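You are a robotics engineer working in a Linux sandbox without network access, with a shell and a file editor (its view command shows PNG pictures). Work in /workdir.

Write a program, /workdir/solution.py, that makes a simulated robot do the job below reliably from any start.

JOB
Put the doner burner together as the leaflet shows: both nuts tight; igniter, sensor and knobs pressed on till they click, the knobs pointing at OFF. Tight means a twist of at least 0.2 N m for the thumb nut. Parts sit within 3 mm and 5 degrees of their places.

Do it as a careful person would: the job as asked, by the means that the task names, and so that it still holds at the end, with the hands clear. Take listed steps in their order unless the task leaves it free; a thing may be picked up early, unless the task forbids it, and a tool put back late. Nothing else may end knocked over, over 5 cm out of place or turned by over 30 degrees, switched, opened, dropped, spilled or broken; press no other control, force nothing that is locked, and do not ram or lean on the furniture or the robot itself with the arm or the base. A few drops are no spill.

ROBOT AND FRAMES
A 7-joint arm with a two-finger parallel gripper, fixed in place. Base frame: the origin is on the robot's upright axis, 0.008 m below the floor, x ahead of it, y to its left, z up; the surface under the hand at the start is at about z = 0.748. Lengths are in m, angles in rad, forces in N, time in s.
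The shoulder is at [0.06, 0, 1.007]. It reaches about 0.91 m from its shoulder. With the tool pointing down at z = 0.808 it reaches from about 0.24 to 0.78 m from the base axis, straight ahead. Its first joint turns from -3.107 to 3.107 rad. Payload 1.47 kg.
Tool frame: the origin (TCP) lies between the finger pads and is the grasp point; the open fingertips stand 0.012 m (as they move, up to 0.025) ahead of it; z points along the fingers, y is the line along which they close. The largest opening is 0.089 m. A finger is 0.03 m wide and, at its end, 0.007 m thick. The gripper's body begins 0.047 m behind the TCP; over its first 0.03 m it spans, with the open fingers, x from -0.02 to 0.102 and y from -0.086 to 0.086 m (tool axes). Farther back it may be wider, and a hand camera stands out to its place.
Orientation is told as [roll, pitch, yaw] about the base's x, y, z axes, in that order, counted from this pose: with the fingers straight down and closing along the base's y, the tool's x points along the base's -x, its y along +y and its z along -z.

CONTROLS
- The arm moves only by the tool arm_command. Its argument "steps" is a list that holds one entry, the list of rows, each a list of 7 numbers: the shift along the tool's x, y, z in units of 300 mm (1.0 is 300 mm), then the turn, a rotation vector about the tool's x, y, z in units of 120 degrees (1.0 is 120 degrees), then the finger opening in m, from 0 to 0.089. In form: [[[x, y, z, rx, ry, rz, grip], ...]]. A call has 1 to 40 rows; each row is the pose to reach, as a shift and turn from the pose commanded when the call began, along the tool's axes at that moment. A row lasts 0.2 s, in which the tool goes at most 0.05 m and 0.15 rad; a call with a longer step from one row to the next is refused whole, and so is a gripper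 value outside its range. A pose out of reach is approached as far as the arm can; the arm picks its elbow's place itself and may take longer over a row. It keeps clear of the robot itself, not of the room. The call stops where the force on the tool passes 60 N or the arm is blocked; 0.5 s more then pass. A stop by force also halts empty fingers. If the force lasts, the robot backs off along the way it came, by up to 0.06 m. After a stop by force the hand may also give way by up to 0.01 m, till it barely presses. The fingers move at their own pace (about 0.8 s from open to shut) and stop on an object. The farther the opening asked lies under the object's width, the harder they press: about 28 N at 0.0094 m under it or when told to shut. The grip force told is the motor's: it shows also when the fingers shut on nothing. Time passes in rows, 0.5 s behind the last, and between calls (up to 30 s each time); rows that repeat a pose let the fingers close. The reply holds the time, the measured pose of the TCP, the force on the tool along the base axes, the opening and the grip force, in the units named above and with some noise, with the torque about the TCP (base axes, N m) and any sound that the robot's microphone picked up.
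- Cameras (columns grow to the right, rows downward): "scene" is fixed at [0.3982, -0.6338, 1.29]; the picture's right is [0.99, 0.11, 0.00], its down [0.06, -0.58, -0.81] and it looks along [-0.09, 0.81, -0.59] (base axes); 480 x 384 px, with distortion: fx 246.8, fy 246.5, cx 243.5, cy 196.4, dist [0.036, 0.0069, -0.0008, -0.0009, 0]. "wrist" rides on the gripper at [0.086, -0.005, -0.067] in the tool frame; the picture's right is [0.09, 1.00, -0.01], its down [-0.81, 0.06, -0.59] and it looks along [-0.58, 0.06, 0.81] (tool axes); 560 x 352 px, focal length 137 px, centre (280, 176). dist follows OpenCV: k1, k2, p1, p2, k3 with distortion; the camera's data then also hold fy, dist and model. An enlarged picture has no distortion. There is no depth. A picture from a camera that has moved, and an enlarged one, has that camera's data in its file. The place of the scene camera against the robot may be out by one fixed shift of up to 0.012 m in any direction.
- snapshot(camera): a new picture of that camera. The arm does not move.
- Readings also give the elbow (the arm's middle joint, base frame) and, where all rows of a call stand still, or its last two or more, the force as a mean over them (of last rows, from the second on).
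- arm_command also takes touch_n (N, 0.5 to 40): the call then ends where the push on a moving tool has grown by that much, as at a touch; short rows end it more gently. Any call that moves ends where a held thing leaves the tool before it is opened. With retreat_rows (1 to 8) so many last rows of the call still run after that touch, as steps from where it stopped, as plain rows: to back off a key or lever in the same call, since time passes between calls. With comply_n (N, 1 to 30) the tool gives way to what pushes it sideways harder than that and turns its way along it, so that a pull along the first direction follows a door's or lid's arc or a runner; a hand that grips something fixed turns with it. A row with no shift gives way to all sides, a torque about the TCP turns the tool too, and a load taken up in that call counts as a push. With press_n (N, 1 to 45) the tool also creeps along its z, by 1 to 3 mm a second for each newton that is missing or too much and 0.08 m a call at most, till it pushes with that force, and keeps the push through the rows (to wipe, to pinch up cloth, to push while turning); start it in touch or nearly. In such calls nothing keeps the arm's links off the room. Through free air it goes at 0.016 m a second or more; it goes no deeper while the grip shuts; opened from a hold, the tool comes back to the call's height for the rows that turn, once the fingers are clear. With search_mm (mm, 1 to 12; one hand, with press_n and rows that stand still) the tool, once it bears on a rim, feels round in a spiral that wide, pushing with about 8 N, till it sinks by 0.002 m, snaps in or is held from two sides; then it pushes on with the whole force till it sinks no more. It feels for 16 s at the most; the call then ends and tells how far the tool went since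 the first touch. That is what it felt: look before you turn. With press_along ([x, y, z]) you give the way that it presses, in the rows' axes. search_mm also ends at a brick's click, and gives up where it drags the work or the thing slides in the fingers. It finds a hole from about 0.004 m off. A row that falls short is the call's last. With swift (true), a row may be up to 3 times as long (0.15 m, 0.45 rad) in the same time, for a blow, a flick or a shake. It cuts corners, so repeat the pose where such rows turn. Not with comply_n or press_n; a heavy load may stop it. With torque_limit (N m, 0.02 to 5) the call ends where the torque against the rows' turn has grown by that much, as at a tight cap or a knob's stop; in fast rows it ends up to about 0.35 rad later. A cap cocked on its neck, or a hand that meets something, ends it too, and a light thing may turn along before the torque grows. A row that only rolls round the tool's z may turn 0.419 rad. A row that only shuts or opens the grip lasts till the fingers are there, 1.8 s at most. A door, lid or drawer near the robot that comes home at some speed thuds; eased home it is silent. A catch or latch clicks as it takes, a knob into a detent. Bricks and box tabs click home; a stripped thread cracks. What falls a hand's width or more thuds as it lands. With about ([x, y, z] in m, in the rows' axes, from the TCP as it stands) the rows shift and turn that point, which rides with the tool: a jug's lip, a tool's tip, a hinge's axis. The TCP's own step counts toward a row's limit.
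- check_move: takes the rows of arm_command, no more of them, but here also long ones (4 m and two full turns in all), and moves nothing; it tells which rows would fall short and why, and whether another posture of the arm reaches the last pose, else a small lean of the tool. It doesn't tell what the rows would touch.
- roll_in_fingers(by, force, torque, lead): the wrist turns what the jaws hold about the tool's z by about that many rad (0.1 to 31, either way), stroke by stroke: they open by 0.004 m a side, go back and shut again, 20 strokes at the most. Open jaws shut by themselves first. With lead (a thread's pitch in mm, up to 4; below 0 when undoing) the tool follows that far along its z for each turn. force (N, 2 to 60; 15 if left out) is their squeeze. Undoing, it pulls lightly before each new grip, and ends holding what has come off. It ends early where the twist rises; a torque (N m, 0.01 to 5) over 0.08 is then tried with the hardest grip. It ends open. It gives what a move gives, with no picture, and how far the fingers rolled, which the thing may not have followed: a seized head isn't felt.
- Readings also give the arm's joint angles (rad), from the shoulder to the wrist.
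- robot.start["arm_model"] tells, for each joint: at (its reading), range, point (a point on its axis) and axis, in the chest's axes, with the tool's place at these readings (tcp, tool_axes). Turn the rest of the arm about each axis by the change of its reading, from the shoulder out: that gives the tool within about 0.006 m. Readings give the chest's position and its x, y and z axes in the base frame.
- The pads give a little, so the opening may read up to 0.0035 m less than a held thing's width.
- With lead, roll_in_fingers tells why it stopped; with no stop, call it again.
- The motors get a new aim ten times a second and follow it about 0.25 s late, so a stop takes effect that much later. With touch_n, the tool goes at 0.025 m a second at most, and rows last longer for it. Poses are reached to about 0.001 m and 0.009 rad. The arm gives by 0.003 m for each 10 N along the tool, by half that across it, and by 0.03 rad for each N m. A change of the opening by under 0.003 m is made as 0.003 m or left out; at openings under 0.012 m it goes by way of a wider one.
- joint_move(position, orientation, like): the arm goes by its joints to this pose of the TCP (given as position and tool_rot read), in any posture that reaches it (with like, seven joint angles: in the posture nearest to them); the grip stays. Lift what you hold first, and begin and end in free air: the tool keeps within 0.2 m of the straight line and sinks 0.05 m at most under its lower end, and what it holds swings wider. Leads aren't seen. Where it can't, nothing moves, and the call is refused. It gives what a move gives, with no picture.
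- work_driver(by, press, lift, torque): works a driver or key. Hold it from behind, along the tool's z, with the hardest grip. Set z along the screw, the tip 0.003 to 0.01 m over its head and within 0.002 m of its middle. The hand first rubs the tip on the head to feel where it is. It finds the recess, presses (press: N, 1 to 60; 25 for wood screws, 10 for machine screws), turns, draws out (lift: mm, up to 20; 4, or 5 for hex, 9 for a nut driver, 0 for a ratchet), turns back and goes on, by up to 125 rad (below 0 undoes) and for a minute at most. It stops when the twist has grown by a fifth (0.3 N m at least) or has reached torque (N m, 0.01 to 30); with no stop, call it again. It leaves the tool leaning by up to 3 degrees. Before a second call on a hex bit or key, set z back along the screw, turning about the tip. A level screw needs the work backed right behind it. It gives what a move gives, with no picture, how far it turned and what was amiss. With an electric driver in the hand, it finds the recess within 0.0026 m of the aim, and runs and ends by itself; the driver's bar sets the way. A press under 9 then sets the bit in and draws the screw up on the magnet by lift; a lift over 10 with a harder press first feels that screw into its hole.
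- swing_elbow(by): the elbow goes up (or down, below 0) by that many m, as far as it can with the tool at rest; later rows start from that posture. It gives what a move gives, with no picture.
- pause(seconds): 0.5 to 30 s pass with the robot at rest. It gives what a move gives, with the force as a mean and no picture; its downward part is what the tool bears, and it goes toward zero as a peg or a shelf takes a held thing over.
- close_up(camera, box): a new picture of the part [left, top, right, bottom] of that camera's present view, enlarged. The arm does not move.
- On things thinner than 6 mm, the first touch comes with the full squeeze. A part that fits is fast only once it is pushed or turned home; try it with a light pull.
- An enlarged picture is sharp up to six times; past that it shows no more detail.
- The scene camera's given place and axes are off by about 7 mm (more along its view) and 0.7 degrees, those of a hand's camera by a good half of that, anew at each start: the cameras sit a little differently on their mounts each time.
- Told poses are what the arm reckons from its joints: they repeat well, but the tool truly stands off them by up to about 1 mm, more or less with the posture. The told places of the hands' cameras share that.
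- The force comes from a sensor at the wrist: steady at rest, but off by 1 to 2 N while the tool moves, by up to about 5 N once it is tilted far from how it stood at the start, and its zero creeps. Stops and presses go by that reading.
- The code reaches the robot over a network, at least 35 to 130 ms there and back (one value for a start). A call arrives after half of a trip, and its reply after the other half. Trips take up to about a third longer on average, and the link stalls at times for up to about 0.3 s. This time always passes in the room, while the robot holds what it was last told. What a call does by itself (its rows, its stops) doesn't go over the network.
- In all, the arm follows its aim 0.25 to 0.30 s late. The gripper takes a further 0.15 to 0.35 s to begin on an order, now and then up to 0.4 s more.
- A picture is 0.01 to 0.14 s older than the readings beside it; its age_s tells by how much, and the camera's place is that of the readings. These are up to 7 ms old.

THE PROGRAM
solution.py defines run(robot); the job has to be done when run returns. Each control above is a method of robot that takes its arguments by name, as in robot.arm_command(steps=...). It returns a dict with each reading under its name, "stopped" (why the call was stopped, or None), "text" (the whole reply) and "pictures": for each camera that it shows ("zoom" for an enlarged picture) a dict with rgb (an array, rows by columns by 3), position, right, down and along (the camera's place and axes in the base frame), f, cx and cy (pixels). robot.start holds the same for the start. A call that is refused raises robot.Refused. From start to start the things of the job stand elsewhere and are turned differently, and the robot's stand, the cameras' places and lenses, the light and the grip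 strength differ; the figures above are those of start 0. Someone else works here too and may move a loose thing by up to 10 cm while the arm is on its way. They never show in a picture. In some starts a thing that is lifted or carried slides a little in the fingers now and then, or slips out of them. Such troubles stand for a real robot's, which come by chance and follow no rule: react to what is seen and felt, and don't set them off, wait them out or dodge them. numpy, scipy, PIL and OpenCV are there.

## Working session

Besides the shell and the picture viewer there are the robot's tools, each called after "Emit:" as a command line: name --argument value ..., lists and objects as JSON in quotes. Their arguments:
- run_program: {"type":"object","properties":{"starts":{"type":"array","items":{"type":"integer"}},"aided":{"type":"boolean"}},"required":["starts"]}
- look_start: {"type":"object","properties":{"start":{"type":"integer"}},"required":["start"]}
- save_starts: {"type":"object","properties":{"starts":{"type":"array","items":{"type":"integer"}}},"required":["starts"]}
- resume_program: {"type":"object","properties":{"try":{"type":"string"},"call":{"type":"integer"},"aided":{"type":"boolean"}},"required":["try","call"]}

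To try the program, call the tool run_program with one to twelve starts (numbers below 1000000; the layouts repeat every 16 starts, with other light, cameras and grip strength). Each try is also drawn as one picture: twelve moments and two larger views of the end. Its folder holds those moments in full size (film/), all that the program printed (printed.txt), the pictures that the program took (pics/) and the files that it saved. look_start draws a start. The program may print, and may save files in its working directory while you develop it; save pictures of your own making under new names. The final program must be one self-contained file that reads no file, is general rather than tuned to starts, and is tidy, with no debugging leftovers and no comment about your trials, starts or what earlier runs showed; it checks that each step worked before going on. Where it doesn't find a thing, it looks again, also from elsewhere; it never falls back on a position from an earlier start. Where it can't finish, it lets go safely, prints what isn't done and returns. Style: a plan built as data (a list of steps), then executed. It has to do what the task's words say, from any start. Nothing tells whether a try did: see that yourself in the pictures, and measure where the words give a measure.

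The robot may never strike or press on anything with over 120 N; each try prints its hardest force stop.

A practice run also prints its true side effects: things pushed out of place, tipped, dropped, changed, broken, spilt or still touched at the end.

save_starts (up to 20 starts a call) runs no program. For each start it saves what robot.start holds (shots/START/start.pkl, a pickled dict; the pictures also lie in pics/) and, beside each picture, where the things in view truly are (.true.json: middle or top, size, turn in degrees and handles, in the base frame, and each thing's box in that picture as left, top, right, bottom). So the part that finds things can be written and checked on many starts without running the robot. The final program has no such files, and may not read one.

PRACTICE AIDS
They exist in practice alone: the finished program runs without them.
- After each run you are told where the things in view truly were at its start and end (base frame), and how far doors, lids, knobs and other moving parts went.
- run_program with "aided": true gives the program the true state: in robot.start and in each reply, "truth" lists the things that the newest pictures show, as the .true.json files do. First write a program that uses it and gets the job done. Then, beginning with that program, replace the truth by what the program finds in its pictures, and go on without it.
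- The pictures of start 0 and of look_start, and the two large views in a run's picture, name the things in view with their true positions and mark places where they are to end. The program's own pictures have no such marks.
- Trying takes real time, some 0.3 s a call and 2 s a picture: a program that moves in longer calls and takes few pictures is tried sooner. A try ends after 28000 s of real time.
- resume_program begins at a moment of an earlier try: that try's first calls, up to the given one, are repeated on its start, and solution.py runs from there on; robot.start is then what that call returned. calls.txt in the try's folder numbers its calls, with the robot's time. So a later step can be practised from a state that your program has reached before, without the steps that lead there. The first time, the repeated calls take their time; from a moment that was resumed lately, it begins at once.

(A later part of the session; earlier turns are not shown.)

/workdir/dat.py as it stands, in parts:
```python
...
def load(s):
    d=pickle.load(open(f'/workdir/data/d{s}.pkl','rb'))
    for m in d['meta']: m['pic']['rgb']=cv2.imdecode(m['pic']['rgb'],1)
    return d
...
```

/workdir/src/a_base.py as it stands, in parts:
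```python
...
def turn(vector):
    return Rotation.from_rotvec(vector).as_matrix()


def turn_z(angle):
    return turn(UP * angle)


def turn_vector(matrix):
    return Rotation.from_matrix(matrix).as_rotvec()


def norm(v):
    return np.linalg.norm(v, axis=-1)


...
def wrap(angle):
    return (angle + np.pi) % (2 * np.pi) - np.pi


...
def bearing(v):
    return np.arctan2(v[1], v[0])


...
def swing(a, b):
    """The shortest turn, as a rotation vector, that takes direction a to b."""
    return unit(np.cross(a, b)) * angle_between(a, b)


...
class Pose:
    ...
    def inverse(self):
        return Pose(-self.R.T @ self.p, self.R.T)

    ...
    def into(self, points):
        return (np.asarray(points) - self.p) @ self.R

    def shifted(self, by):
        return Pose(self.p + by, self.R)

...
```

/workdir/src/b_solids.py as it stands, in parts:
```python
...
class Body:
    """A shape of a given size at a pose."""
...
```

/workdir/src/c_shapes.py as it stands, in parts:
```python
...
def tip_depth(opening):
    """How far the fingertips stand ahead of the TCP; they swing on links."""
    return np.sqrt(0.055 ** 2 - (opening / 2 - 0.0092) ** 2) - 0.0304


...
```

```bash
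cd /workdir && cat lib.py dat.py mont.py src/collect.py tmp/casefit.py tmp/mosaic.py
```

```text
"""offline helpers: exec source pieces, draw overlays"""
import sys, glob, time, json
from dat import *
from mont import mont
for _f in sorted(glob.glob('/workdir/src/[a-y]_*.py')): exec(compile(open(_f).read(),_f,'exec'))
def draw(view,bodies,others=(),k=2,crop=None,found=False):
    im=cv2.resize(np.clip(view.rgb,0,255).astype('u1')[:,:,::-1],None,fx=k,fy=k,interpolation=cv2.INTER_CUBIC).copy()
    for b in bodies:
        e=find_edges(view,b,0.8*MM,[o for o in others if o is not b])
        for p,w in zip(e.pixels,e.weights):
            x,y=np.round((p+0.5)*k-0.5).astype(int); im[y:y+1+(k>1),x:x+1+(k>1)]=(0,255,0) if w>0.4 else (0,0,255)
    if crop:
        c=((view.project(bodies[0].middle)+0.5)*k).astype(int); h=int(crop/view.pixel_size(bodies[0].middle)*k/2)
        im=cv2.getRectSubPix(im,(2*h,2*h),(float(c[0]),float(c[1])))
    return im
def sq(im,n): return cv2.resize(im,(n,n),interpolation=cv2.INTER_AREA if im.shape[0]>n else cv2.INTER_CUBIC)
from scipy.spatial import cKDTree
def _all(shape,eye): return np.vstack([shape.fixed,shape.marks]+[e for s in shape.solids for e in s.contour(eye,shape.step)])[:,:3]
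def dims_step(make,D,free,groups,window,spread):
    """groups: list of (views, body); one Gauss-Newton step of shape dims, eliminating each group's pose (spread: 7 or 13 with mount)"""
    base=make(D); pert=[make({**D,k:D[k]+1e-4}) for k in free]
    H=np.eye(len(free))*1e-2; g=np.zeros(len(free)); n=len(spread)
    for views,b in groups:
        b=replace(b,shape=base); Js=[];Es=[];Ws=[]
        for v in views:
            e=find_edges(v,b,window*MM)
            if len(e.local)==0: continue
            eye=b.into(v.pose.p); A=_all(base,eye); idx=cKDTree(A).query(e.local)[1]
            r=edge_errors(v,b,e); J=[]
            for sh in pert:
                B=_all(sh,eye)
                loc=B[idx] if len(B)==len(A) else e.local
                J.append((edge_errors(v,b,replace(e,local=loc))-r)/1e-4)
            for d in np.eye(13)[:n]*1e-6:
                J.append((edge_errors(v,displaced(b,d),e,v.pose*Pose(d[7:10],turn(d[10:])))-r)/1e-6)
            tol=np.maximum(0.3*window*MM,0.4*e.sizes)
            Js.append(np.array(J).T);Es.append(r);Ws.append(e.weights/(1+(r/tol)**2)/(3*tol)**2)
        J=np.vstack(Js);r=np.concatenate(Es);w=np.concatenate(Ws)
        A=(J.T*w)@J; a=J.T@(w*r); m=len(free)
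        C=A[m:,m:]+np.diag(1/np.maximum(spread,1e-9)**2)
        H+=A[:m,:m]-A[:m,m:]@np.linalg.solve(C,A[m:,:m]); g+=a[:m]-A[:m,m:]@np.linalg.solve(C,a[m:])
    st=-np.linalg.solve(H,g)
    return {**D,**{k:D[k]+1.3*s for k,s in zip(free,st)}}
def showD(D): print({k:round(float(v),2) for k,v in D.items()})

def calib(s):
    c=pickle.load(open('/workdir/tmp/cal.pkl','rb'))[s]; return Pose(c[0],c[1])
def true_body(kind,shape,t,sc):
    return Body(kind,shape,Pose(np.array([*t['centre'][:2],t['foot_top_z'][0]]),turn_z(np.radians(t['yaw']))),sc)
import pickle, cv2, numpy as np
np.set_printoptions(precision=3,suppress=True,linewidth=200)
def load(s):
    d=pickle.load(open(f'/workdir/data/d{s}.pkl','rb'))
    for m in d['meta']: m['pic']['rgb']=cv2.imdecode(m['pic']['rgb'],1)
    return d
def tag(d,t): return [m for m in d['meta'] if m['tag']==t]
def things(d,n): return [t for t in d['things'] if t['name']==n]
def bgr(m): return m['pic']['rgb'][:,:,::-1].copy()
import sys, cv2, numpy as np
def mont(out, files, cols=3, scale=1.0, rot=False):
    ims=[cv2.imread(f) if isinstance(f,str) else f for f in files]
    if rot: ims=[i[::-1,::-1].copy() for i in ims]
    h=max(i.shape[0] for i in ims); w=max(i.shape[1] for i in ims)
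    rows=(len(ims)+cols-1)//cols
    M=np.zeros((rows*h,cols*w,3),np.uint8)
    for k,i in enumerate(ims):
        M[k//cols*h:k//cols*h+i.shape[0],k%cols*w:k%cols*w+i.shape[1]]=i
        if isinstance(files[k],str): cv2.putText(M,files[k].split('/')[-1][:-4],(k%cols*w+3,k//cols*h+14),0,0.45,(0,255,255),1)
    if scale!=1: M=cv2.resize(M,None,fx=scale,fy=scale,interpolation=cv2.INTER_CUBIC if scale>1 else cv2.INTER_AREA)
    cv2.imwrite(out,M)
if __name__=='__main__':
    mont(sys.argv[1],sys.argv[4:],int(sys.argv[2]),abs(float(sys.argv[3])),float(sys.argv[3])<0)
import numpy as np, cv2, pickle, time
from scipy.spatial.transform import Rotation as Rot
np.set_printoptions(precision=3,suppress=True,linewidth=200)
R0=np.diag([-1.,1,-1]); SH=np.array([0.06,0,1.007])
def rot_of(rpy): return Rot.from_euler('xyz',rpy).as_matrix()@R0
def ex(v): return Rot.from_rotvec(v).as_matrix()
L=open('log.txt','w')
def log(*a): print(*a,file=L,flush=True)
def ori(yaw,lean): return ex([lean[0],lean[1],0])@ex([0,0,yaw])@R0
def stretch(p,R):
    d=p-0.247*R[:,2]-SH; a=d@R[:,2]; b=np.sqrt(d@d-a*a); return np.hypot(a,b-0.076)
def az(p): return np.arctan2(p[1],p[0]-0.06)
def outward(p,t): a=az(p); return np.array([np.sin(a),-np.cos(a)])*t
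class A:
    def __init__(s,robot):
        s.r=robot; s.last=robot.start; s.g=0.089
        s.p=np.array(s.last['position']); s.yaw=0; s.lean=np.zeros(2)
        c=robot.start['pictures']['wrist']; R=rot_of(s.last['tool_rot'])
        s.cp=R.T@(c['position']-s.last['position']); s.cR=R.T@np.array([c['right'],c['down'],c['along']]).T; s.f=c['f']
        s.meta=[]
    def go(s,p,yaw,lean=(0,0)):
        p=np.array(p,float); lean=np.array(lean,float)
        while stretch(p,ori(yaw,lean))>0.635: lean=lean+outward(p,0.02)
        Ra=ori(s.yaw,s.lean)
        n=int(max(1,np.ceil(np.linalg.norm(p-s.p)/0.045),np.ceil((abs(yaw-s.yaw)+np.linalg.norm(lean-s.lean))/0.14)))
        if n>38:
            s.go((p+s.p)/2,(yaw+s.yaw)/2,(lean+s.lean)/2); return s.go(p,yaw,lean)
        rows=[]
        for k in list(range(1,n+1))+[n]:
            t=k/n
            rows.append(list(Ra.T@(p-s.p)*t/0.3)+list(Rot.from_matrix(Ra.T@ori(s.yaw+(yaw-s.yaw)*t,s.lean+(lean-s.lean)*t)).as_rotvec()/np.radians(120))+[s.g])
        s.last=l=s.r.arm_command(steps=[[[float(v) for v in r] for r in rows]])
        s.p,s.yaw,s.lean=p,yaw,lean
        log(l['time_s'],p,yaw,lean,'err',1000*(l['position']-p),l['joint angles'],l['elbow'],l['stopped'])
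    def shot(s,tag,box=None,cam='wrist'):
        r=s.r.snapshot(camera=cam) if box is None else s.r.close_up(camera=cam,box=[int(b) for b in box])
        pic=dict(list(r['pictures'].values())[0]); pic['rgb']=cv2.imencode('.png',pic['rgb'])[1]
        s.meta.append(dict(tag=tag,pic=pic,read={k:v for k,v in s.last.items() if k not in('pictures','truth')},truth=r.get('truth')))
        return r
    def zoom(s,tag,P,size):
        R=rot_of(s.last['tool_rot']); q=(R@s.cR).T@(np.array(P)-(s.last['position']+R@s.cp))
        u=280+s.f*q[0]/q[2]; v=176+s.f*q[1]/q[2]; h=np.clip(s.f*size/q[2]/2,29.5,176)
        u=np.clip(u,h*1.59,560-h*1.59); v=np.clip(v,h,352-h)
        return s.shot(tag,[u-h*1.59,v-h,u+h*1.59,v+h])
def run(robot):
    a=A(robot)
    T={}
    def add(tr):
        for t in tr: T[(t['name'],round(t['centre'][0],2),round(t['centre'][1],2))]=t
    add(robot.start['truth'])
    for y in (0.4,0,-0.4):
        p=np.array([0.56,y,1.12]); a.go(p,-np.pi,(0,-0.3))
        add(a.shot('survey1')['truth'])
        for u in (40,240):
            for v in (0,80):
                add(a.shot('survey2',[u,v,u+280,v+176])['truth'])
    case=[t for t in T.values() if t['name']=='burner case'][0]
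    c=np.array(case['centre']); cy=np.radians(case['yaw'])+np.pi/2
    for t in T.values():
        if t['name']=='burner leaflet':
            sc=robot.start['pictures']['scene']; d=np.array(t['centre'])-sc['position']
            u=sc['cx']+sc['f']*(d@sc['right'])/(d@sc['along']); v=sc['cy']+sc['f']*(d@sc['down'])/(d@sc['along']); h=min(190,sc['f']*0.21/(d@sc['along']))
            u=np.clip(u,h*1.25,480-h*1.25); v=np.clip(v,h,384-h)
            a.go([0.35,0.0,1.1],-np.pi)
            a.shot('leaflet',[u-1.25*h,v-h,u+1.25*h,v+h],'scene')
    p=c+[-0.03,0,0.13]
    for k,(dy,dz,tl) in enumerate([(-2.6,0,0),(-1.3,0,0),(0,0,0),(1.3,0,0),(2.6,0,0),(0,0.1,0),(0,0,0.45)]):
        a.go(p+[0,0,dz],az(p)-np.pi+dy,outward(p,tl))
        a.shot('calib',[80,0,480,251])
    a.go(p+[0,0,-0.04],cy-np.pi)
    for u in (0,140,280): a.shot('case2',[u,20,u+280,196])
    a.go([0.4,0.0,1.0],-np.pi)
    a.go([0.5,0.0,1.0],-np.pi,(0,-0.8))
    for g in (0.089,0.06,0.04,0.02,0.0):
        a.g=g; a.go(a.p,a.yaw,a.lean); a.zoom('fingers',a.p+ori(a.yaw,a.lean)[:,2]*0.008,0.08)
    a.g=0.089
    for t in sorted(T.values(),key=lambda t:t['centre'][1]):
        if t['name'] in ('burner case','burner leaflet','guard rest'): continue
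        c=np.array(t['centre']); big=t['size'][0]>0.1
        yaw=az(c)-np.pi
        if c[0]>0.74 and abs(c[1]-case['centre'][1])<0.4: yaw+=2.6
        a.go(a.p*[1,1,0]+[0,0,0.92],a.yaw,a.lean)
        p=c+[0,0,0.15 if big else 0.09]
        if abs(yaw-a.yaw)>1.5: 
            m=(a.p+p)/2; m[0]=min(m[0],0.62); m[2]=0.93; a.go(m,a.yaw); a.go(m,yaw)
        a.go(p*[1,1,0]+[0,0,0.92],yaw)
        a.go(p,yaw)
        a.zoom(t['name'],c,0.3 if big else 0.085); a.meta[-1]['of']=t
    pickle.dump(dict(meta=a.meta,things=list(T.values())),open('data.pkl','wb'))
import sys; sys.path.insert(0,'/workdir')
from lib import *
D=dict(L=180,W=75,H=42,fx=143.5,fy0=9,fy1=62,fh=5,sx=163,sy=35.5,sr=4,sh=47,dx=126,dy=-36,dr=33.5,lx=55,ly0=-68,ly1=-28,ox=70,oy=-7,orr=8,oh=14,hr=3.3,tr=3,th=18)
def shape(D):
    g=type('o',(),D)
    so=[Box(-g.L,g.L,-g.W,g.W,-g.H,0,'top'),Box(-g.fx,g.fx,g.fy0,g.fy1,0,g.fh,'')]
    marks=[rect_samples(-g.lx,g.lx,g.ly0,g.ly1,0,2,-1)]+[rect_samples(-g.fx,g.fx,g.fy0,g.fy1,z,3,-1) for z in (0,g.fh)]
    for s in (-1,1):
        so+=[Cylinder(g.sr,0,g.sh,s*g.sx,g.sy),Cylinder(g.orr,0,g.oh,s*g.ox,g.oy),Cylinder(g.tr,6,g.th,s*g.dx,g.dy,'top sides')]
        marks+=[ring_samples(s*g.dx,g.dy,0,g.dr,3),ring_samples(s*g.ox,g.oy,g.oh-1,g.hr,1.5,-1)]
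    return Shape(so,marks,2.0,50)
def calibrate(views,body,windows):
    x=np.zeros(13); sp=np.array([.05,.05,.05,0,0,.2,.1]+[.004]*3+[.01]*3)
    mo=lambda x:Pose(x[7:10],turn(x[10:]))
    for w in windows:
        for v in views: v.pose=v.told*mo(x)
        F=[(v,find_edges(v,displaced(body,x),w*MM)) for v in views]
        W=np.concatenate([e.weights for _,e in F]); tol=np.maximum(0.3*w*MM,0.4*np.concatenate([e.sizes for _,e in F]))
        f=lambda y:np.concatenate([edge_errors(v,displaced(body,y),e,v.told*mo(y)) for v,e in F])
        x=robust_solve(f,x,W,tol,sp)
    for v in views: v.pose=v.told*mo(x)
    return displaced(body,x),mo(x),x
res={}
for s in [0,1,2,3,4,6,8,9,13,14]:
    d=load(s); c=things(d,'burner case')[0]; sc=c['size'][0]/0.384
    R=turn_z(np.radians(c['yaw']))
    P=Pose(np.array(c['centre'])*[1,1,0]+[0,0,c['foot_top_z'][0]+0.042*sc]-R[:,0]*0.012*sc,R)
    views=[View(m['pic']) for m in tag(d,'calib')+tag(d,'case2')]
    b,mo,x=calibrate(views,Body('case',shape(D),P,sc),(12,8,6,4,3,2,1.5,1,1))
    print(s,x*1000,'%.2f'%match(views,b)); res[s]=(b,views,mo)
pickle.dump({s:(r[2].p,r[2].R,r[0].pose.p,r[0].pose.R,r[0].scale) for s,r in res.items()},open('tmp/cal.pkl','wb'))
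b,views,_=res[13]
mont('tmp/m.png',[draw(views[i],[b],k=1.7) for i in (0,1,7,9)],2)
D={k:v+0.013 for k,v in D.items()}; D.update(L=180,oy=-9,ox=69,fx=142.7,sx=162.2)
free=[k for k in D if k not in('L','H')]
for w in (3,3,2,2,2,1.5,1.5,1,1,1,1,1):
    D=dims_step(shape,D,free,[(r[1],r[0]) for r in res.values()],w,np.array([.05,.05,.05,0,0,.2,.1]+[.004]*3+[.01]*3))
    sh=shape(D)
    for s,(b,views,_) in res.items():
        b,mo,x=calibrate(views,replace(b,shape=sh),(8,5,3,2,1.5,1,1)); res[s]=(b,views,mo)
showD(D)
for s,(b,views,mo) in res.items():
    c=things(load(s),'burner case')[0]
    pv=[ (fit([v],b,[.05,.05,.05,0,0,.2,0],(2,1,1)).pose.p-b.pose.p)*1000 for v in views]
    print(s,'%.2f'%match(views,b),np.array(c['size'])/b.scale*1000,b.into(np.array(c['centre'])),(np.array(c['foot_top_z'])-b.pose.p[2])/b.scale*1000,mo.p*1000,np.abs(pv).max(0))
pickle.dump({s:(r[2].p,r[2].R,r[0].pose.p,r[0].pose.R,r[0].scale) for s,r in res.items()},open('tmp/cal.pkl','wb'))
import sys; sys.path.insert(0,'/workdir')
from lib import *
N={'burner tile':'tile','spacer':'spacer','thumb nut':'nut','gas knob':'knob','spark igniter':'igniter','flame sensor':'sensor','parts board':'board'}
out=[];ST={}
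def feat(c): c=np.log(c+6); return np.stack([c.mean(-1),c[...,0]-c[...,2],c[...,1]-(c[...,0]+c[...,2])/2],-1)
for s in [0,1,2,3,4,6,8,9,13,14]:
    d=load(s); c=things(d,'burner case')[0]; sc=c['size'][0]/0.384; z=c['foot_top_z'][0]
    V=[]
    for m in tag(d,'survey2'):
        r=m['read']; T=Pose(np.array(r['position']),Rotation.from_euler('xyz',r['tool_rot']).as_matrix()@np.diag([-1.,1,-1]))
        V.append(View(m['pic'],calib(s),[Body('h',Shape(hand_shape(89).solids[:9],grain=50),T)]))
    Y,X=np.meshgrid(np.arange(0.85,-0.85,-0.002),np.arange(1.0,0.15,-0.002)); P=np.stack([X,Y,0*X+z+0.01],-1)
    im=np.zeros(P.shape,'f4'); best=np.full(X.shape,9.)
    for v in V:
        dist=np.where(v.sees(P),norm(P-v.pose.p),9); k=dist<best-1e-3
        im[k]=sample(v.rgb,v.project(P[k])); best[k]=dist[k]
    if s in(0,3,8,13): out.append(im[:,:,::-1].astype('u1'))
    tb=feat(np.median(im[(X>0.3)&(X<0.75)&(abs(Y)<0.45)&(best<9)],0)); ST.setdefault('table',[]).append(tb)
    for t in d['things']:
        if t['name'] in N:
            b=true_body('x',SHAPES[N[t['name']]],t,sc)
            for v in V:
                if v.sees(b.cloud).all() and norm((v.pose.p-b.middle)[:2])<0.35:
                    pts=b.out(b.shape.middle+(b.shape.cloud-b.shape.middle)*0.6)
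                    ST.setdefault(N[t['name']],[]).append(np.r_[feat(np.median(sample(v.rgb,v.project(pts)),0)),feat(np.median(sample(v.rgb,v.project(pts)),0))-tb])
for k,v in ST.items(): print(k,len(v),'min',np.min(v,0).round(2),'med',np.median(v,0).round(2),'max',np.max(v,0).round(2))
mont('tmp/m.png',out,2)
```

View /workdir/tmp/m.png

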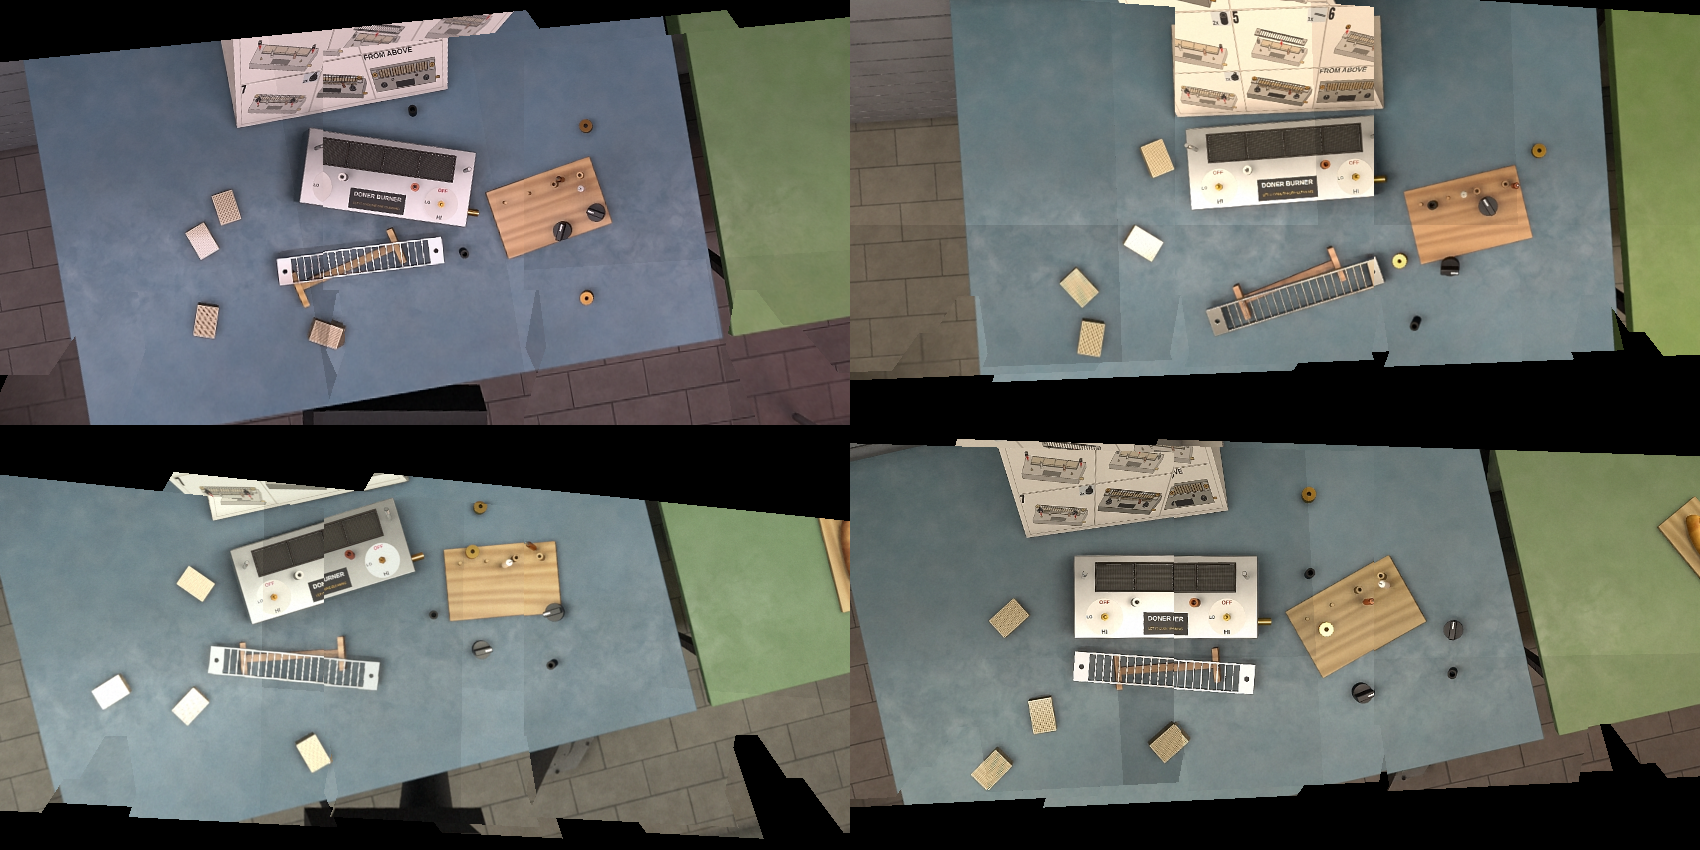

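View /workdir/start0/pics/000_scene.png

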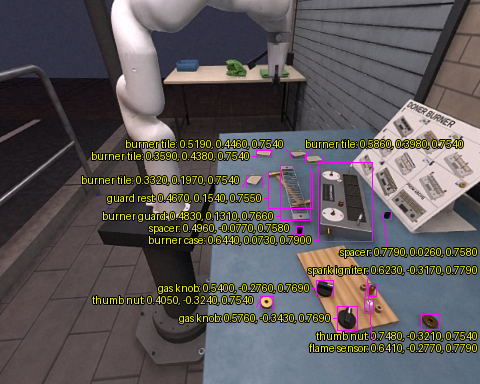

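```bash
cd /workdir && python3 -c "
from dat import *
d=load(0)
for t in d['things']: print(t)
print(d['meta'][0]['read'])
"
```

```text
{'name': 'burner case', 'centre': [0.644, 0.073, 0.79], 'size': [0.365, 0.142, 0.085], 'yaw': -98.0, 'tilt': 0, 'foot_top_z': [0.748, 0.833]}
{'name': 'burner tile', 'centre': [0.332, 0.197, 0.754], 'size': [0.062, 0.043, 0.012], 'yaw': 71.0, 'tilt': 0, 'foot_top_z': [0.748, 0.76]}
{'name': 'burner tile', 'centre': [0.359, 0.438, 0.754], 'size': [0.062, 0.043, 0.012], 'yaw': -8.0, 'tilt': 0, 'foot_top_z': [0.748, 0.76]}
{'name': 'burner tile', 'centre': [0.586, 0.398, 0.754], 'size': [0.062, 0.043, 0.012], 'yaw': -162.0, 'tilt': 0, 'foot_top_z': [0.748, 0.76]}
{'name': 'burner tile', 'centre': [0.519, 0.446, 0.754], 'size': [0.062, 0.043, 0.012], 'yaw': 31.0, 'tilt': 0, 'foot_top_z': [0.748, 0.76]}
{'name': 'burner guard', 'centre': [0.483, 0.131, 0.766], 'size': [0.334, 0.053, 0.008], 'yaw': -83.0, 'tilt': 3, 'foot_top_z': [0.759, 0.773]}
{'name': 'spacer', 'centre': [0.496, -0.077, 0.758], 'size': [0.017, 0.017, 0.021], 'yaw': -118.0, 'tilt': 0, 'foot_top_z': [0.748, 0.769]}
{'name': 'spacer', 'centre': [0.779, 0.026, 0.758], 'size': [0.017, 0.017, 0.021], 'yaw': 4.0, 'tilt': 0, 'foot_top_z': [0.748, 0.769]}
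{'name': 'thumb nut', 'centre': [0.748, -0.321, 0.754], 'size': [0.027, 0.027, 0.013], 'yaw': 58.0, 'tilt': 0, 'foot_top_z': [0.748, 0.761]}
{'name': 'gas knob', 'centre': [0.54, -0.276, 0.769], 'size': [0.036, 0.036, 0.027], 'yaw': -105.0, 'tilt': 0, 'foot_top_z': [0.755, 0.782]}
{'name': 'spark igniter', 'centre': [0.623, -0.317, 0.779], 'size': [0.011, 0.011, 0.048], 'yaw': -154.0, 'tilt': 0, 'foot_top_z': [0.755, 0.804]}
{'name': 'thumb nut', 'centre': [0.405, -0.324, 0.754], 'size': [0.027, 0.027, 0.013], 'yaw': -178.0, 'tilt': 0, 'foot_top_z': [0.748, 0.761]}
{'name': 'gas knob', 'centre': [0.576, -0.343, 0.769], 'size': [0.036, 0.036, 0.027], 'yaw': -19.0, 'tilt': 0, 'foot_top_z': [0.755, 0.782]}
{'name': 'flame sensor', 'centre': [0.641, -0.277, 0.779], 'size': [0.011, 0.011, 0.048], 'yaw': -18.0, 'tilt': 0, 'foot_top_z': [0.755, 0.804]}
{'name': 'guard rest', 'centre': [0.467, 0.154, 0.755], 'size': [0.225, 0.073, 0.015], 'yaw': -66.0, 'tilt': 0, 'foot_top_z': [0.748, 0.762]}
{'name': 'parts board', 'centre': [0.585, -0.248, 0.758], 'size': [0.218, 0.142, 0.021], 'yaw': -71.0, 'tilt': 0, 'foot_top_z': [0.748, 0.769]}
{'stopped': None, 'text': "time_s: 5.8\nposition: [0.5594, 0.3997, 1.1206]\ntool_rot: [0.002, 0.298, 3.138]\nft_force: [-0.9, 0.1, -0.2]\nft_torque: [-0.02, -0.14, 0.0]\ngrip_width: 0.0888\ngripper_force: 0.0\njoint angles: [0.892, 0.443, -0.218, 1.1, -0.103, 1.381, 0.717]\nelbow: [0.1771, 0.1271, 1.2501]\njoints allow a turn about the tool's z of: [2.443, -3.84]\nchest position: [-0.0002, -0.0, 1.0069]\nchest axes: [[1.0, 0.0, 0.0], [0.0, 1.0, 0.0], [0.0, 0.0, 1.0]]", 'time_s': 5.8, 'position': [0.5594, 0.3997, 1.1206], 'tool_rot': [0.002, 0.298, 3.138], 'ft_force': [-0.9, 0.1, -0.2], 'ft_torque': [-0.02, -0.14, 0.0], 'grip_width': 0.0888, 'gripper_force':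 0.0, 'joint angles': [0.892, 0.443, -0.218, 1.1, -0.103, 1.381, 0.717], 'elbow': [0.1771, 0.1271, 1.2501], "joints allow a turn about the tool's z of": [2.443, -3.84], 'chest position': [-0.0002, -0.0, 1.0069], 'chest axes': [[1.0, 0.0, 0.0], [0.0, 1.0, 0.0], [0.0, 0.0, 1.0]]}
```

```bash
cd /workdir && cat > src/e_arm.py <<'EOF'


# ---------------------------------------------------------------- the arm

FINGERS_DOWN = np.diag([-1.0, 1.0, -1.0])
SHOULDER = np.array([0.06, 0.0, 1.007])
WIDE_OPEN = 0.089
ROW_SHIFT, ROW_TURN, ROW_ROLL, MOST_ROWS = 0.045, 0.14, 0.4, 40
MOST_STRETCH, MOST_ROLL = 0.642, 2.65


def attitude(yaw, lean=(0.0, 0.0, 0.0)):
    """Tool axes: fingers down, turned by yaw, then leaned by a level rotation vector."""
    return turn(lean) @ turn_z(yaw) @ FINGERS_DOWN


def yaw_and_lean(R):
    lean = swing(-UP, R[:, 2])
    return bearing(-(turn(-lean) @ R)[:, 0]), lean


def wrist_offset(pose):
    return pose.p - 0.247 * pose.R[:, 2] - SHOULDER


def stretch(pose):
    """The distance from the shoulder to the wrist's joint that the pose takes."""
    offset = wrist_offset(pose)
    along = offset @ pose.R[:, 2]
    return np.hypot(along, np.sqrt(max(offset @ offset - along ** 2, 0)) - 0.076)


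def roll(pose):
    """Roughly the angle of the last joint; zero where the hand camera points away from the robot."""
    return wrap(bearing(wrist_offset(pose)) - np.pi - yaw_and_lean(pose.R)[0])


def reachable(pose):
    return stretch(pose) < MOST_STRETCH and abs(roll(pose)) < MOST_ROLL and norm(wrist_offset(pose)[:2]) > 0.19


def poses_between(a, b, pace=ROW_SHIFT):
    """Poses on the straight way from a to b, turning the way that the last joint allows."""
    (yaw, lean), (last_yaw, last_lean) = yaw_and_lean(a.R), yaw_and_lean(b.R)
    allowed = wrap(bearing(wrist_offset(b)) - bearing(wrist_offset(a))) - roll(b) + roll(a)
    change = allowed + wrap(last_yaw - yaw - allowed)
    n = int(max(norm(b.p - a.p) / pace, (abs(change) + norm(last_lean - lean)) / ROW_TURN)) + 1
    return [Pose(a.p + t * (b.p - a.p), attitude(yaw + t * change, lean + t * (last_lean - lean)))
            for t in np.arange(1, n + 1) / n]


class Arm:
    """Moves the tool to poses in the base frame and keeps the last readings."""

    def __init__(self, robot):
        self.robot = robot
        self.opening = WIDE_OPEN
        self.heard = ""
        self.read(robot.start)
        self.aim = self.pose

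    def read(self, reply):
        self.reply = reply
        self.pose = Pose(np.array(reply["position"], float),
                         Rotation.from_euler("xyz", reply["tool_rot"]).as_matrix() @ FINGERS_DOWN)
        self.force = np.array(reply.get("mean force", reply["ft_force"]), float)
        self.torque = np.array(reply["ft_torque"], float)
        self.width = reply["grip_width"]
        return reply

    def call(self, control, **arguments):
        """Any control after which the commanded pose is not known."""
        self.read(getattr(self.robot, control)(**arguments))
        self.aim = self.pose
        return self.reply

    def follow(self, poses, **options):
        """Runs through the poses, a row each. Tells whether the call was stopped on its way."""
        for first in range(0, len(poses), MOST_ROWS):
            part = poses[first:first + MOST_ROWS]
            steps = [self.aim.inverse() * pose for pose in part]
            rows = [[*(s.p / 0.3), *(turn_vector(s.R) / np.radians(120)), self.opening] for s in steps]
            reply = self.read(self.robot.arm_command(steps=[np.round(rows, 8).tolist()], **options))
            self.aim = part[-1]
            if reply["stopped"] or "out of reach" in reply["text"]:
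                self.aim = self.pose
                return True
        return False

    def move(self, pose, pace=ROW_SHIFT, **options):
        return self.follow(poses_between(self.aim, pose, pace), **options)

    def grip(self, opening):
        self.opening = float(np.clip(opening, 0, WIDE_OPEN))
        self.follow([self.aim] * 2)
        return self.width
EOF
cat > build.py <<'EOF'
"""build.py [extra pieces...] -> solution.py = src/[a-y]_*.py + extras (src/NAME.py)"""
import sys,glob
fs=sorted(glob.glob('/workdir/src/[a-y]_*.py'))+[f'/workdir/src/{n}.py' for n in sys.argv[1:]]
t=''.join(open(f).read() for f in fs); compile(t,'solution.py','exec'); open('/workdir/solution.py','w').write(t); print(len(t.splitlines()),'lines')
EOF
cat > src/exp1.py <<'EOF'

np.set_printoptions(precision=4,suppress=True,linewidth=200)
L=open('log.txt','w')
def log(*a): print(*a,file=L,flush=True)
SKIP=('time_s','position','tool_rot','ft_force','ft_torque','grip_width','gripper_force','joint angles','elbow','joints allow','chest','mean force')
_read=Arm.read
def rd(s,r):
    _read(s,r); ex=[l for l in r['text'].split('\n') if not l.startswith(SKIP)]
    if ex or VERB: log('  t%.1f'%r['time_s'],s.pose.p,'F',s.force,'T',s.torque,'w',s.width,r['gripper_force'],*ex)
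    return r
VERB=False
Arm.read=rd
def settle(a,P):
    for i in range(2):
        if norm(a.pose.p-P.p)<0.0006 and norm(turn_vector(a.pose.R.T@P.R))<0.008: break
        a.aim=a.pose; a.move(P)
def run(robot):
    global VERB
    a=Arm(robot)
    T=list(robot.start['truth'])
    def get(n): return [t for t in T if t['name']==n]
    c=get('burner case')[0]; sc=c['size'][0]/0.384; R=turn_z(np.radians(c['yaw'])); zt=c['foot_top_z'][0]
    case=Body('case',SHAPES['case'],Pose(np.array(c['centre'])*[1,1,0]+[0,0,zt+0.044*sc]-R[:,0]*0.012*sc,R),sc)
    case=Body('case',SHAPES['case'],Pose(np.array(CP),np.array(CR)),CS)
    cy=bearing(case.pose.R[:,0]); H=zt+0.17
    def rep(name):
        for t in robot.snapshot(camera='wrist')['truth']:
            if t['name'] in(name,'burner case') and norm(np.array(t['centre'])-case.pose.p)<0.22: log('TRUE',t['name'],case.into(np.array(t['centre'])).round(1),t['yaw']-c['yaw'],t['tilt'],(np.array(t['foot_top_z'])-case.pose.p[2])/sc*1000)
    def up(): a.move(Pose(np.r_[a.aim.p[:2],H],a.aim.R))
    def over(P,dz):
        up(); a.move(Pose(np.r_[P.p[:2],H],P.R)); a.move(P.shifted(UP*dz)); settle(a,P.shifted(UP*dz))
    def pick(t,w,tip,yaw,sq=0.005):
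        global VERB
        VERB=False; log('PICK',t)
        P=Pose(np.r_[t['centre'][:2],t['foot_top_z'][0]+tip+tip_depth(w)],attitude(yaw))
        a.opening=w+0.016; over(P,0.04); a.move(P,0.02); settle(a,P); VERB=True; a.grip(w-sq)
        return a.pose.p[2]-t['foot_top_z'][0]
    def near(y,p,per=np.pi):
        y0=bearing(np.array(p)-SHOULDER)-np.pi; return y0+(y-y0+per/2)%per-per/2
    def bring(xyz,h,yaw):
        global VERB
        VERB=False; P=Pose(case.out(xyz)+UP*h,attitude(yaw)); over(P,0); VERB=True; log('  at',a.pose.p,'bottom=',xyz[2]); return P
    def zz(h): log('  bottom at',(a.pose.p[2]-h-case.pose.p[2])/sc*1000)
    def press(n,k=5,**o):
        a.follow([a.aim]*k,press_n=n,**o); a.aim=a.pose
    def let(name,w):
        a.grip(w+0.01); up(); rep(name)
    yc=near(cy+np.pi/2,case.pose.p)   # closing along case x
    t=get('burner tile')[0]; w=0.045*sc
    h=pick(t,w,0.006,near(np.radians(t['yaw']),t['centre']))
    P=bring((*POCKETS[1],8),h,yc+np.pi/2); a.move(P.shifted(-UP*0.012),0.002,touch_n=4); zz(h); press(8,search_mm=3); zz(h); let(t['name'],w)
    for nm,xy in zip(('spark igniter','flame sensor'),SOCKETS):
        t=get(nm)[0]; w=0.012*sc
        h=pick(t,w,0.020,near(np.radians(60),t['centre']),0.012)
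        P=bring((*xy,18),h,yc); a.move(P.shifted(-UP*0.02),0.002,touch_n=3); zz(h)
        if nm=='spark igniter': press(6,search_mm=3); zz(h)
        else: press(30,search_mm=3); zz(h)
        for f in (10,15,20,30,40): press(f); zz(h)
        log('pull'); a.move(a.aim.shifted(UP*0.012),0.002); a.move(a.aim.shifted(UP*0.004),0.001,touch_n=2); zz(h)
        press(30); zz(h); a.move(a.aim.shifted(UP*0.008),0.002)
        let(nm,w)
    for t,xy in zip(sorted(get('spacer'),key=lambda t:t['centre'][0]),STUDS):
        w=0.018*sc; h=pick(t,w,0.006,-np.pi+(2.4 if t['centre'][0]>0.7 else 0))
        P=bring((*xy,51),h,yc+np.pi/2); a.move(P.shifted(-UP*0.055),0.003,touch_n=3); zz(h); press(6,search_mm=3); zz(h); let('spacer',w)
    t=get('burner guard')[0]; w=0.056*sc
    t['foot_top_z'][0]=t['centre'][2]-0.004
    h=pick(t,w,0.0,np.radians(t['yaw']),0.012)
    P=bring((0,35,53),h,yc+np.pi/2); a.move(P.shifted(-UP*0.035),0.003,touch_n=3); zz(h); press(6,search_mm=3); zz(h); let(t['name'],w)
    for t,xy in zip(get('gas knob'),DIALS):
        w=0.011*sc; y=near(np.radians(t['yaw'])+np.pi/2,t['centre']); dy=np.radians(c['yaw']-t['yaw'])
        if abs(wrap(y+dy-yc))>2: y=y+np.pi
        h=pick(t,w,0.014,y,0.011)
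        P=bring((*xy,20),h,y+dy); a.move(P.shifted(-UP*0.02),0.002,touch_n=3); zz(h)
        press(6,search_mm=3); zz(h)
        for f in (10,15,20,30,40): press(f); zz(h)
        a.move(a.aim.shifted(UP*0.012),0.002)
        let(t['name'],w)
    for t,xy in zip(get('thumb nut'),STUDS):
        w=0.028*sc; h=pick(t,w,0.004,-np.pi,0.01)
        P=bring((*xy,51),h,yc); a.move(P.shifted(-UP*0.02),0.002,touch_n=3); zz(h); press(6,search_mm=3); zz(h); rep(t['name'])
        for k in range(5):
            r=a.call('roll_in_fingers',by=6.28 if k==0 else 31,lead=1.25,torque=0.35); zz(h); rep(t['name'])
        a.opening=a.width; let(t['name'],w)
EOF
python3 - <<'EOF' >> src/exp1.py
import pickle
c=pickle.load(open('/workdir/tmp/cal.pkl','rb'))[0]
print('CP=',c[2].tolist()); print('CR=',c[3].tolist()); print('CS=',float(c[4]))
EOF
python3 build.py exp1
```

```text
686 lines
```

Emit:
run_program --starts '[0]' --aided true

```text
start 0: the program ran to its end; ended at 946 s after 226 calls; force stops 0; side effects: none; picture: runs/009_start0/film.png
truly, at the start (base frame, m): burner case middle [0.644, 0.073, 0.79], turned -98.0 degrees; burner tile middle [0.332, 0.197, 0.754], turned 71.0 degrees; burner tile middle [0.359, 0.438, 0.754], turned -8.0 degrees; burner tile middle [0.586, 0.398, 0.754], turned -162.0 degrees; burner tile middle [0.519, 0.446, 0.754], turned 31.0 degrees; burner guard middle [0.483, 0.131, 0.766], turned -83.0 degrees; spacer middle [0.496, -0.077, 0.758], turned -118.0 degrees; spacer middle [0.779, 0.026, 0.758], turned 4.0 degrees; thumb nut middle [0.748, -0.321, 0.754], turned 58.0 degrees; gas knob middle [0.54, -0.276, 0.769], turned -105.0 degrees; spark igniter middle [0.623, -0.317, 0.779], turned -154.0 degrees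; thumb nut middle [0.405, -0.324, 0.754], turned -178.0 degrees; gas knob middle [0.576, -0.343, 0.769], turned -19.0 degrees; flame sensor middle [0.641, -0.277, 0.779], turned -18.0 degrees; guard rest middle [0.467, 0.154, 0.755], turned -66.0 degrees
truly, at the end (base frame, m): burner case middle [0.643, 0.073, 0.79], turned -98.0 degrees; burner tile middle [0.683, 0.113, 0.796], turned 82.0 degrees; burner tile middle [0.359, 0.438, 0.754], turned -8.0 degrees; burner tile middle [0.586, 0.398, 0.754], turned -162.0 degrees; burner tile middle [0.519, 0.446, 0.754], turned 31.0 degrees; burner guard middle [0.679, 0.08, 0.814], turned -98.0 degrees; spacer middle [0.656, -0.073, 0.8], turned -49.0 degrees; thumb nut middle [0.748, -0.321, 0.754], turned 58.0 degrees; gas knob middle [0.627, 0.206, 0.809], turned -97.0 degrees; spark igniter middle [0.644, 0.151, 0.815], turned 138.0 degrees; thumb nut middle [0.657, -0.073, 0.825], turned -130.0 degrees; gas knob middle [0.595, -0.029, 0.809], turned -100.0 degrees; flame sensor middle [0.626, 0.019, 0.815], turned -86.0 degrees; parts board middle [0.585, -0.248, 0.758], turned -71.0 degrees; guard rest middle [0.467, 0.154, 0.755], turned -66.0 degrees; burner leaflet middle [0.882, 0.184, 0.883], turned -79.0 degrees
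```

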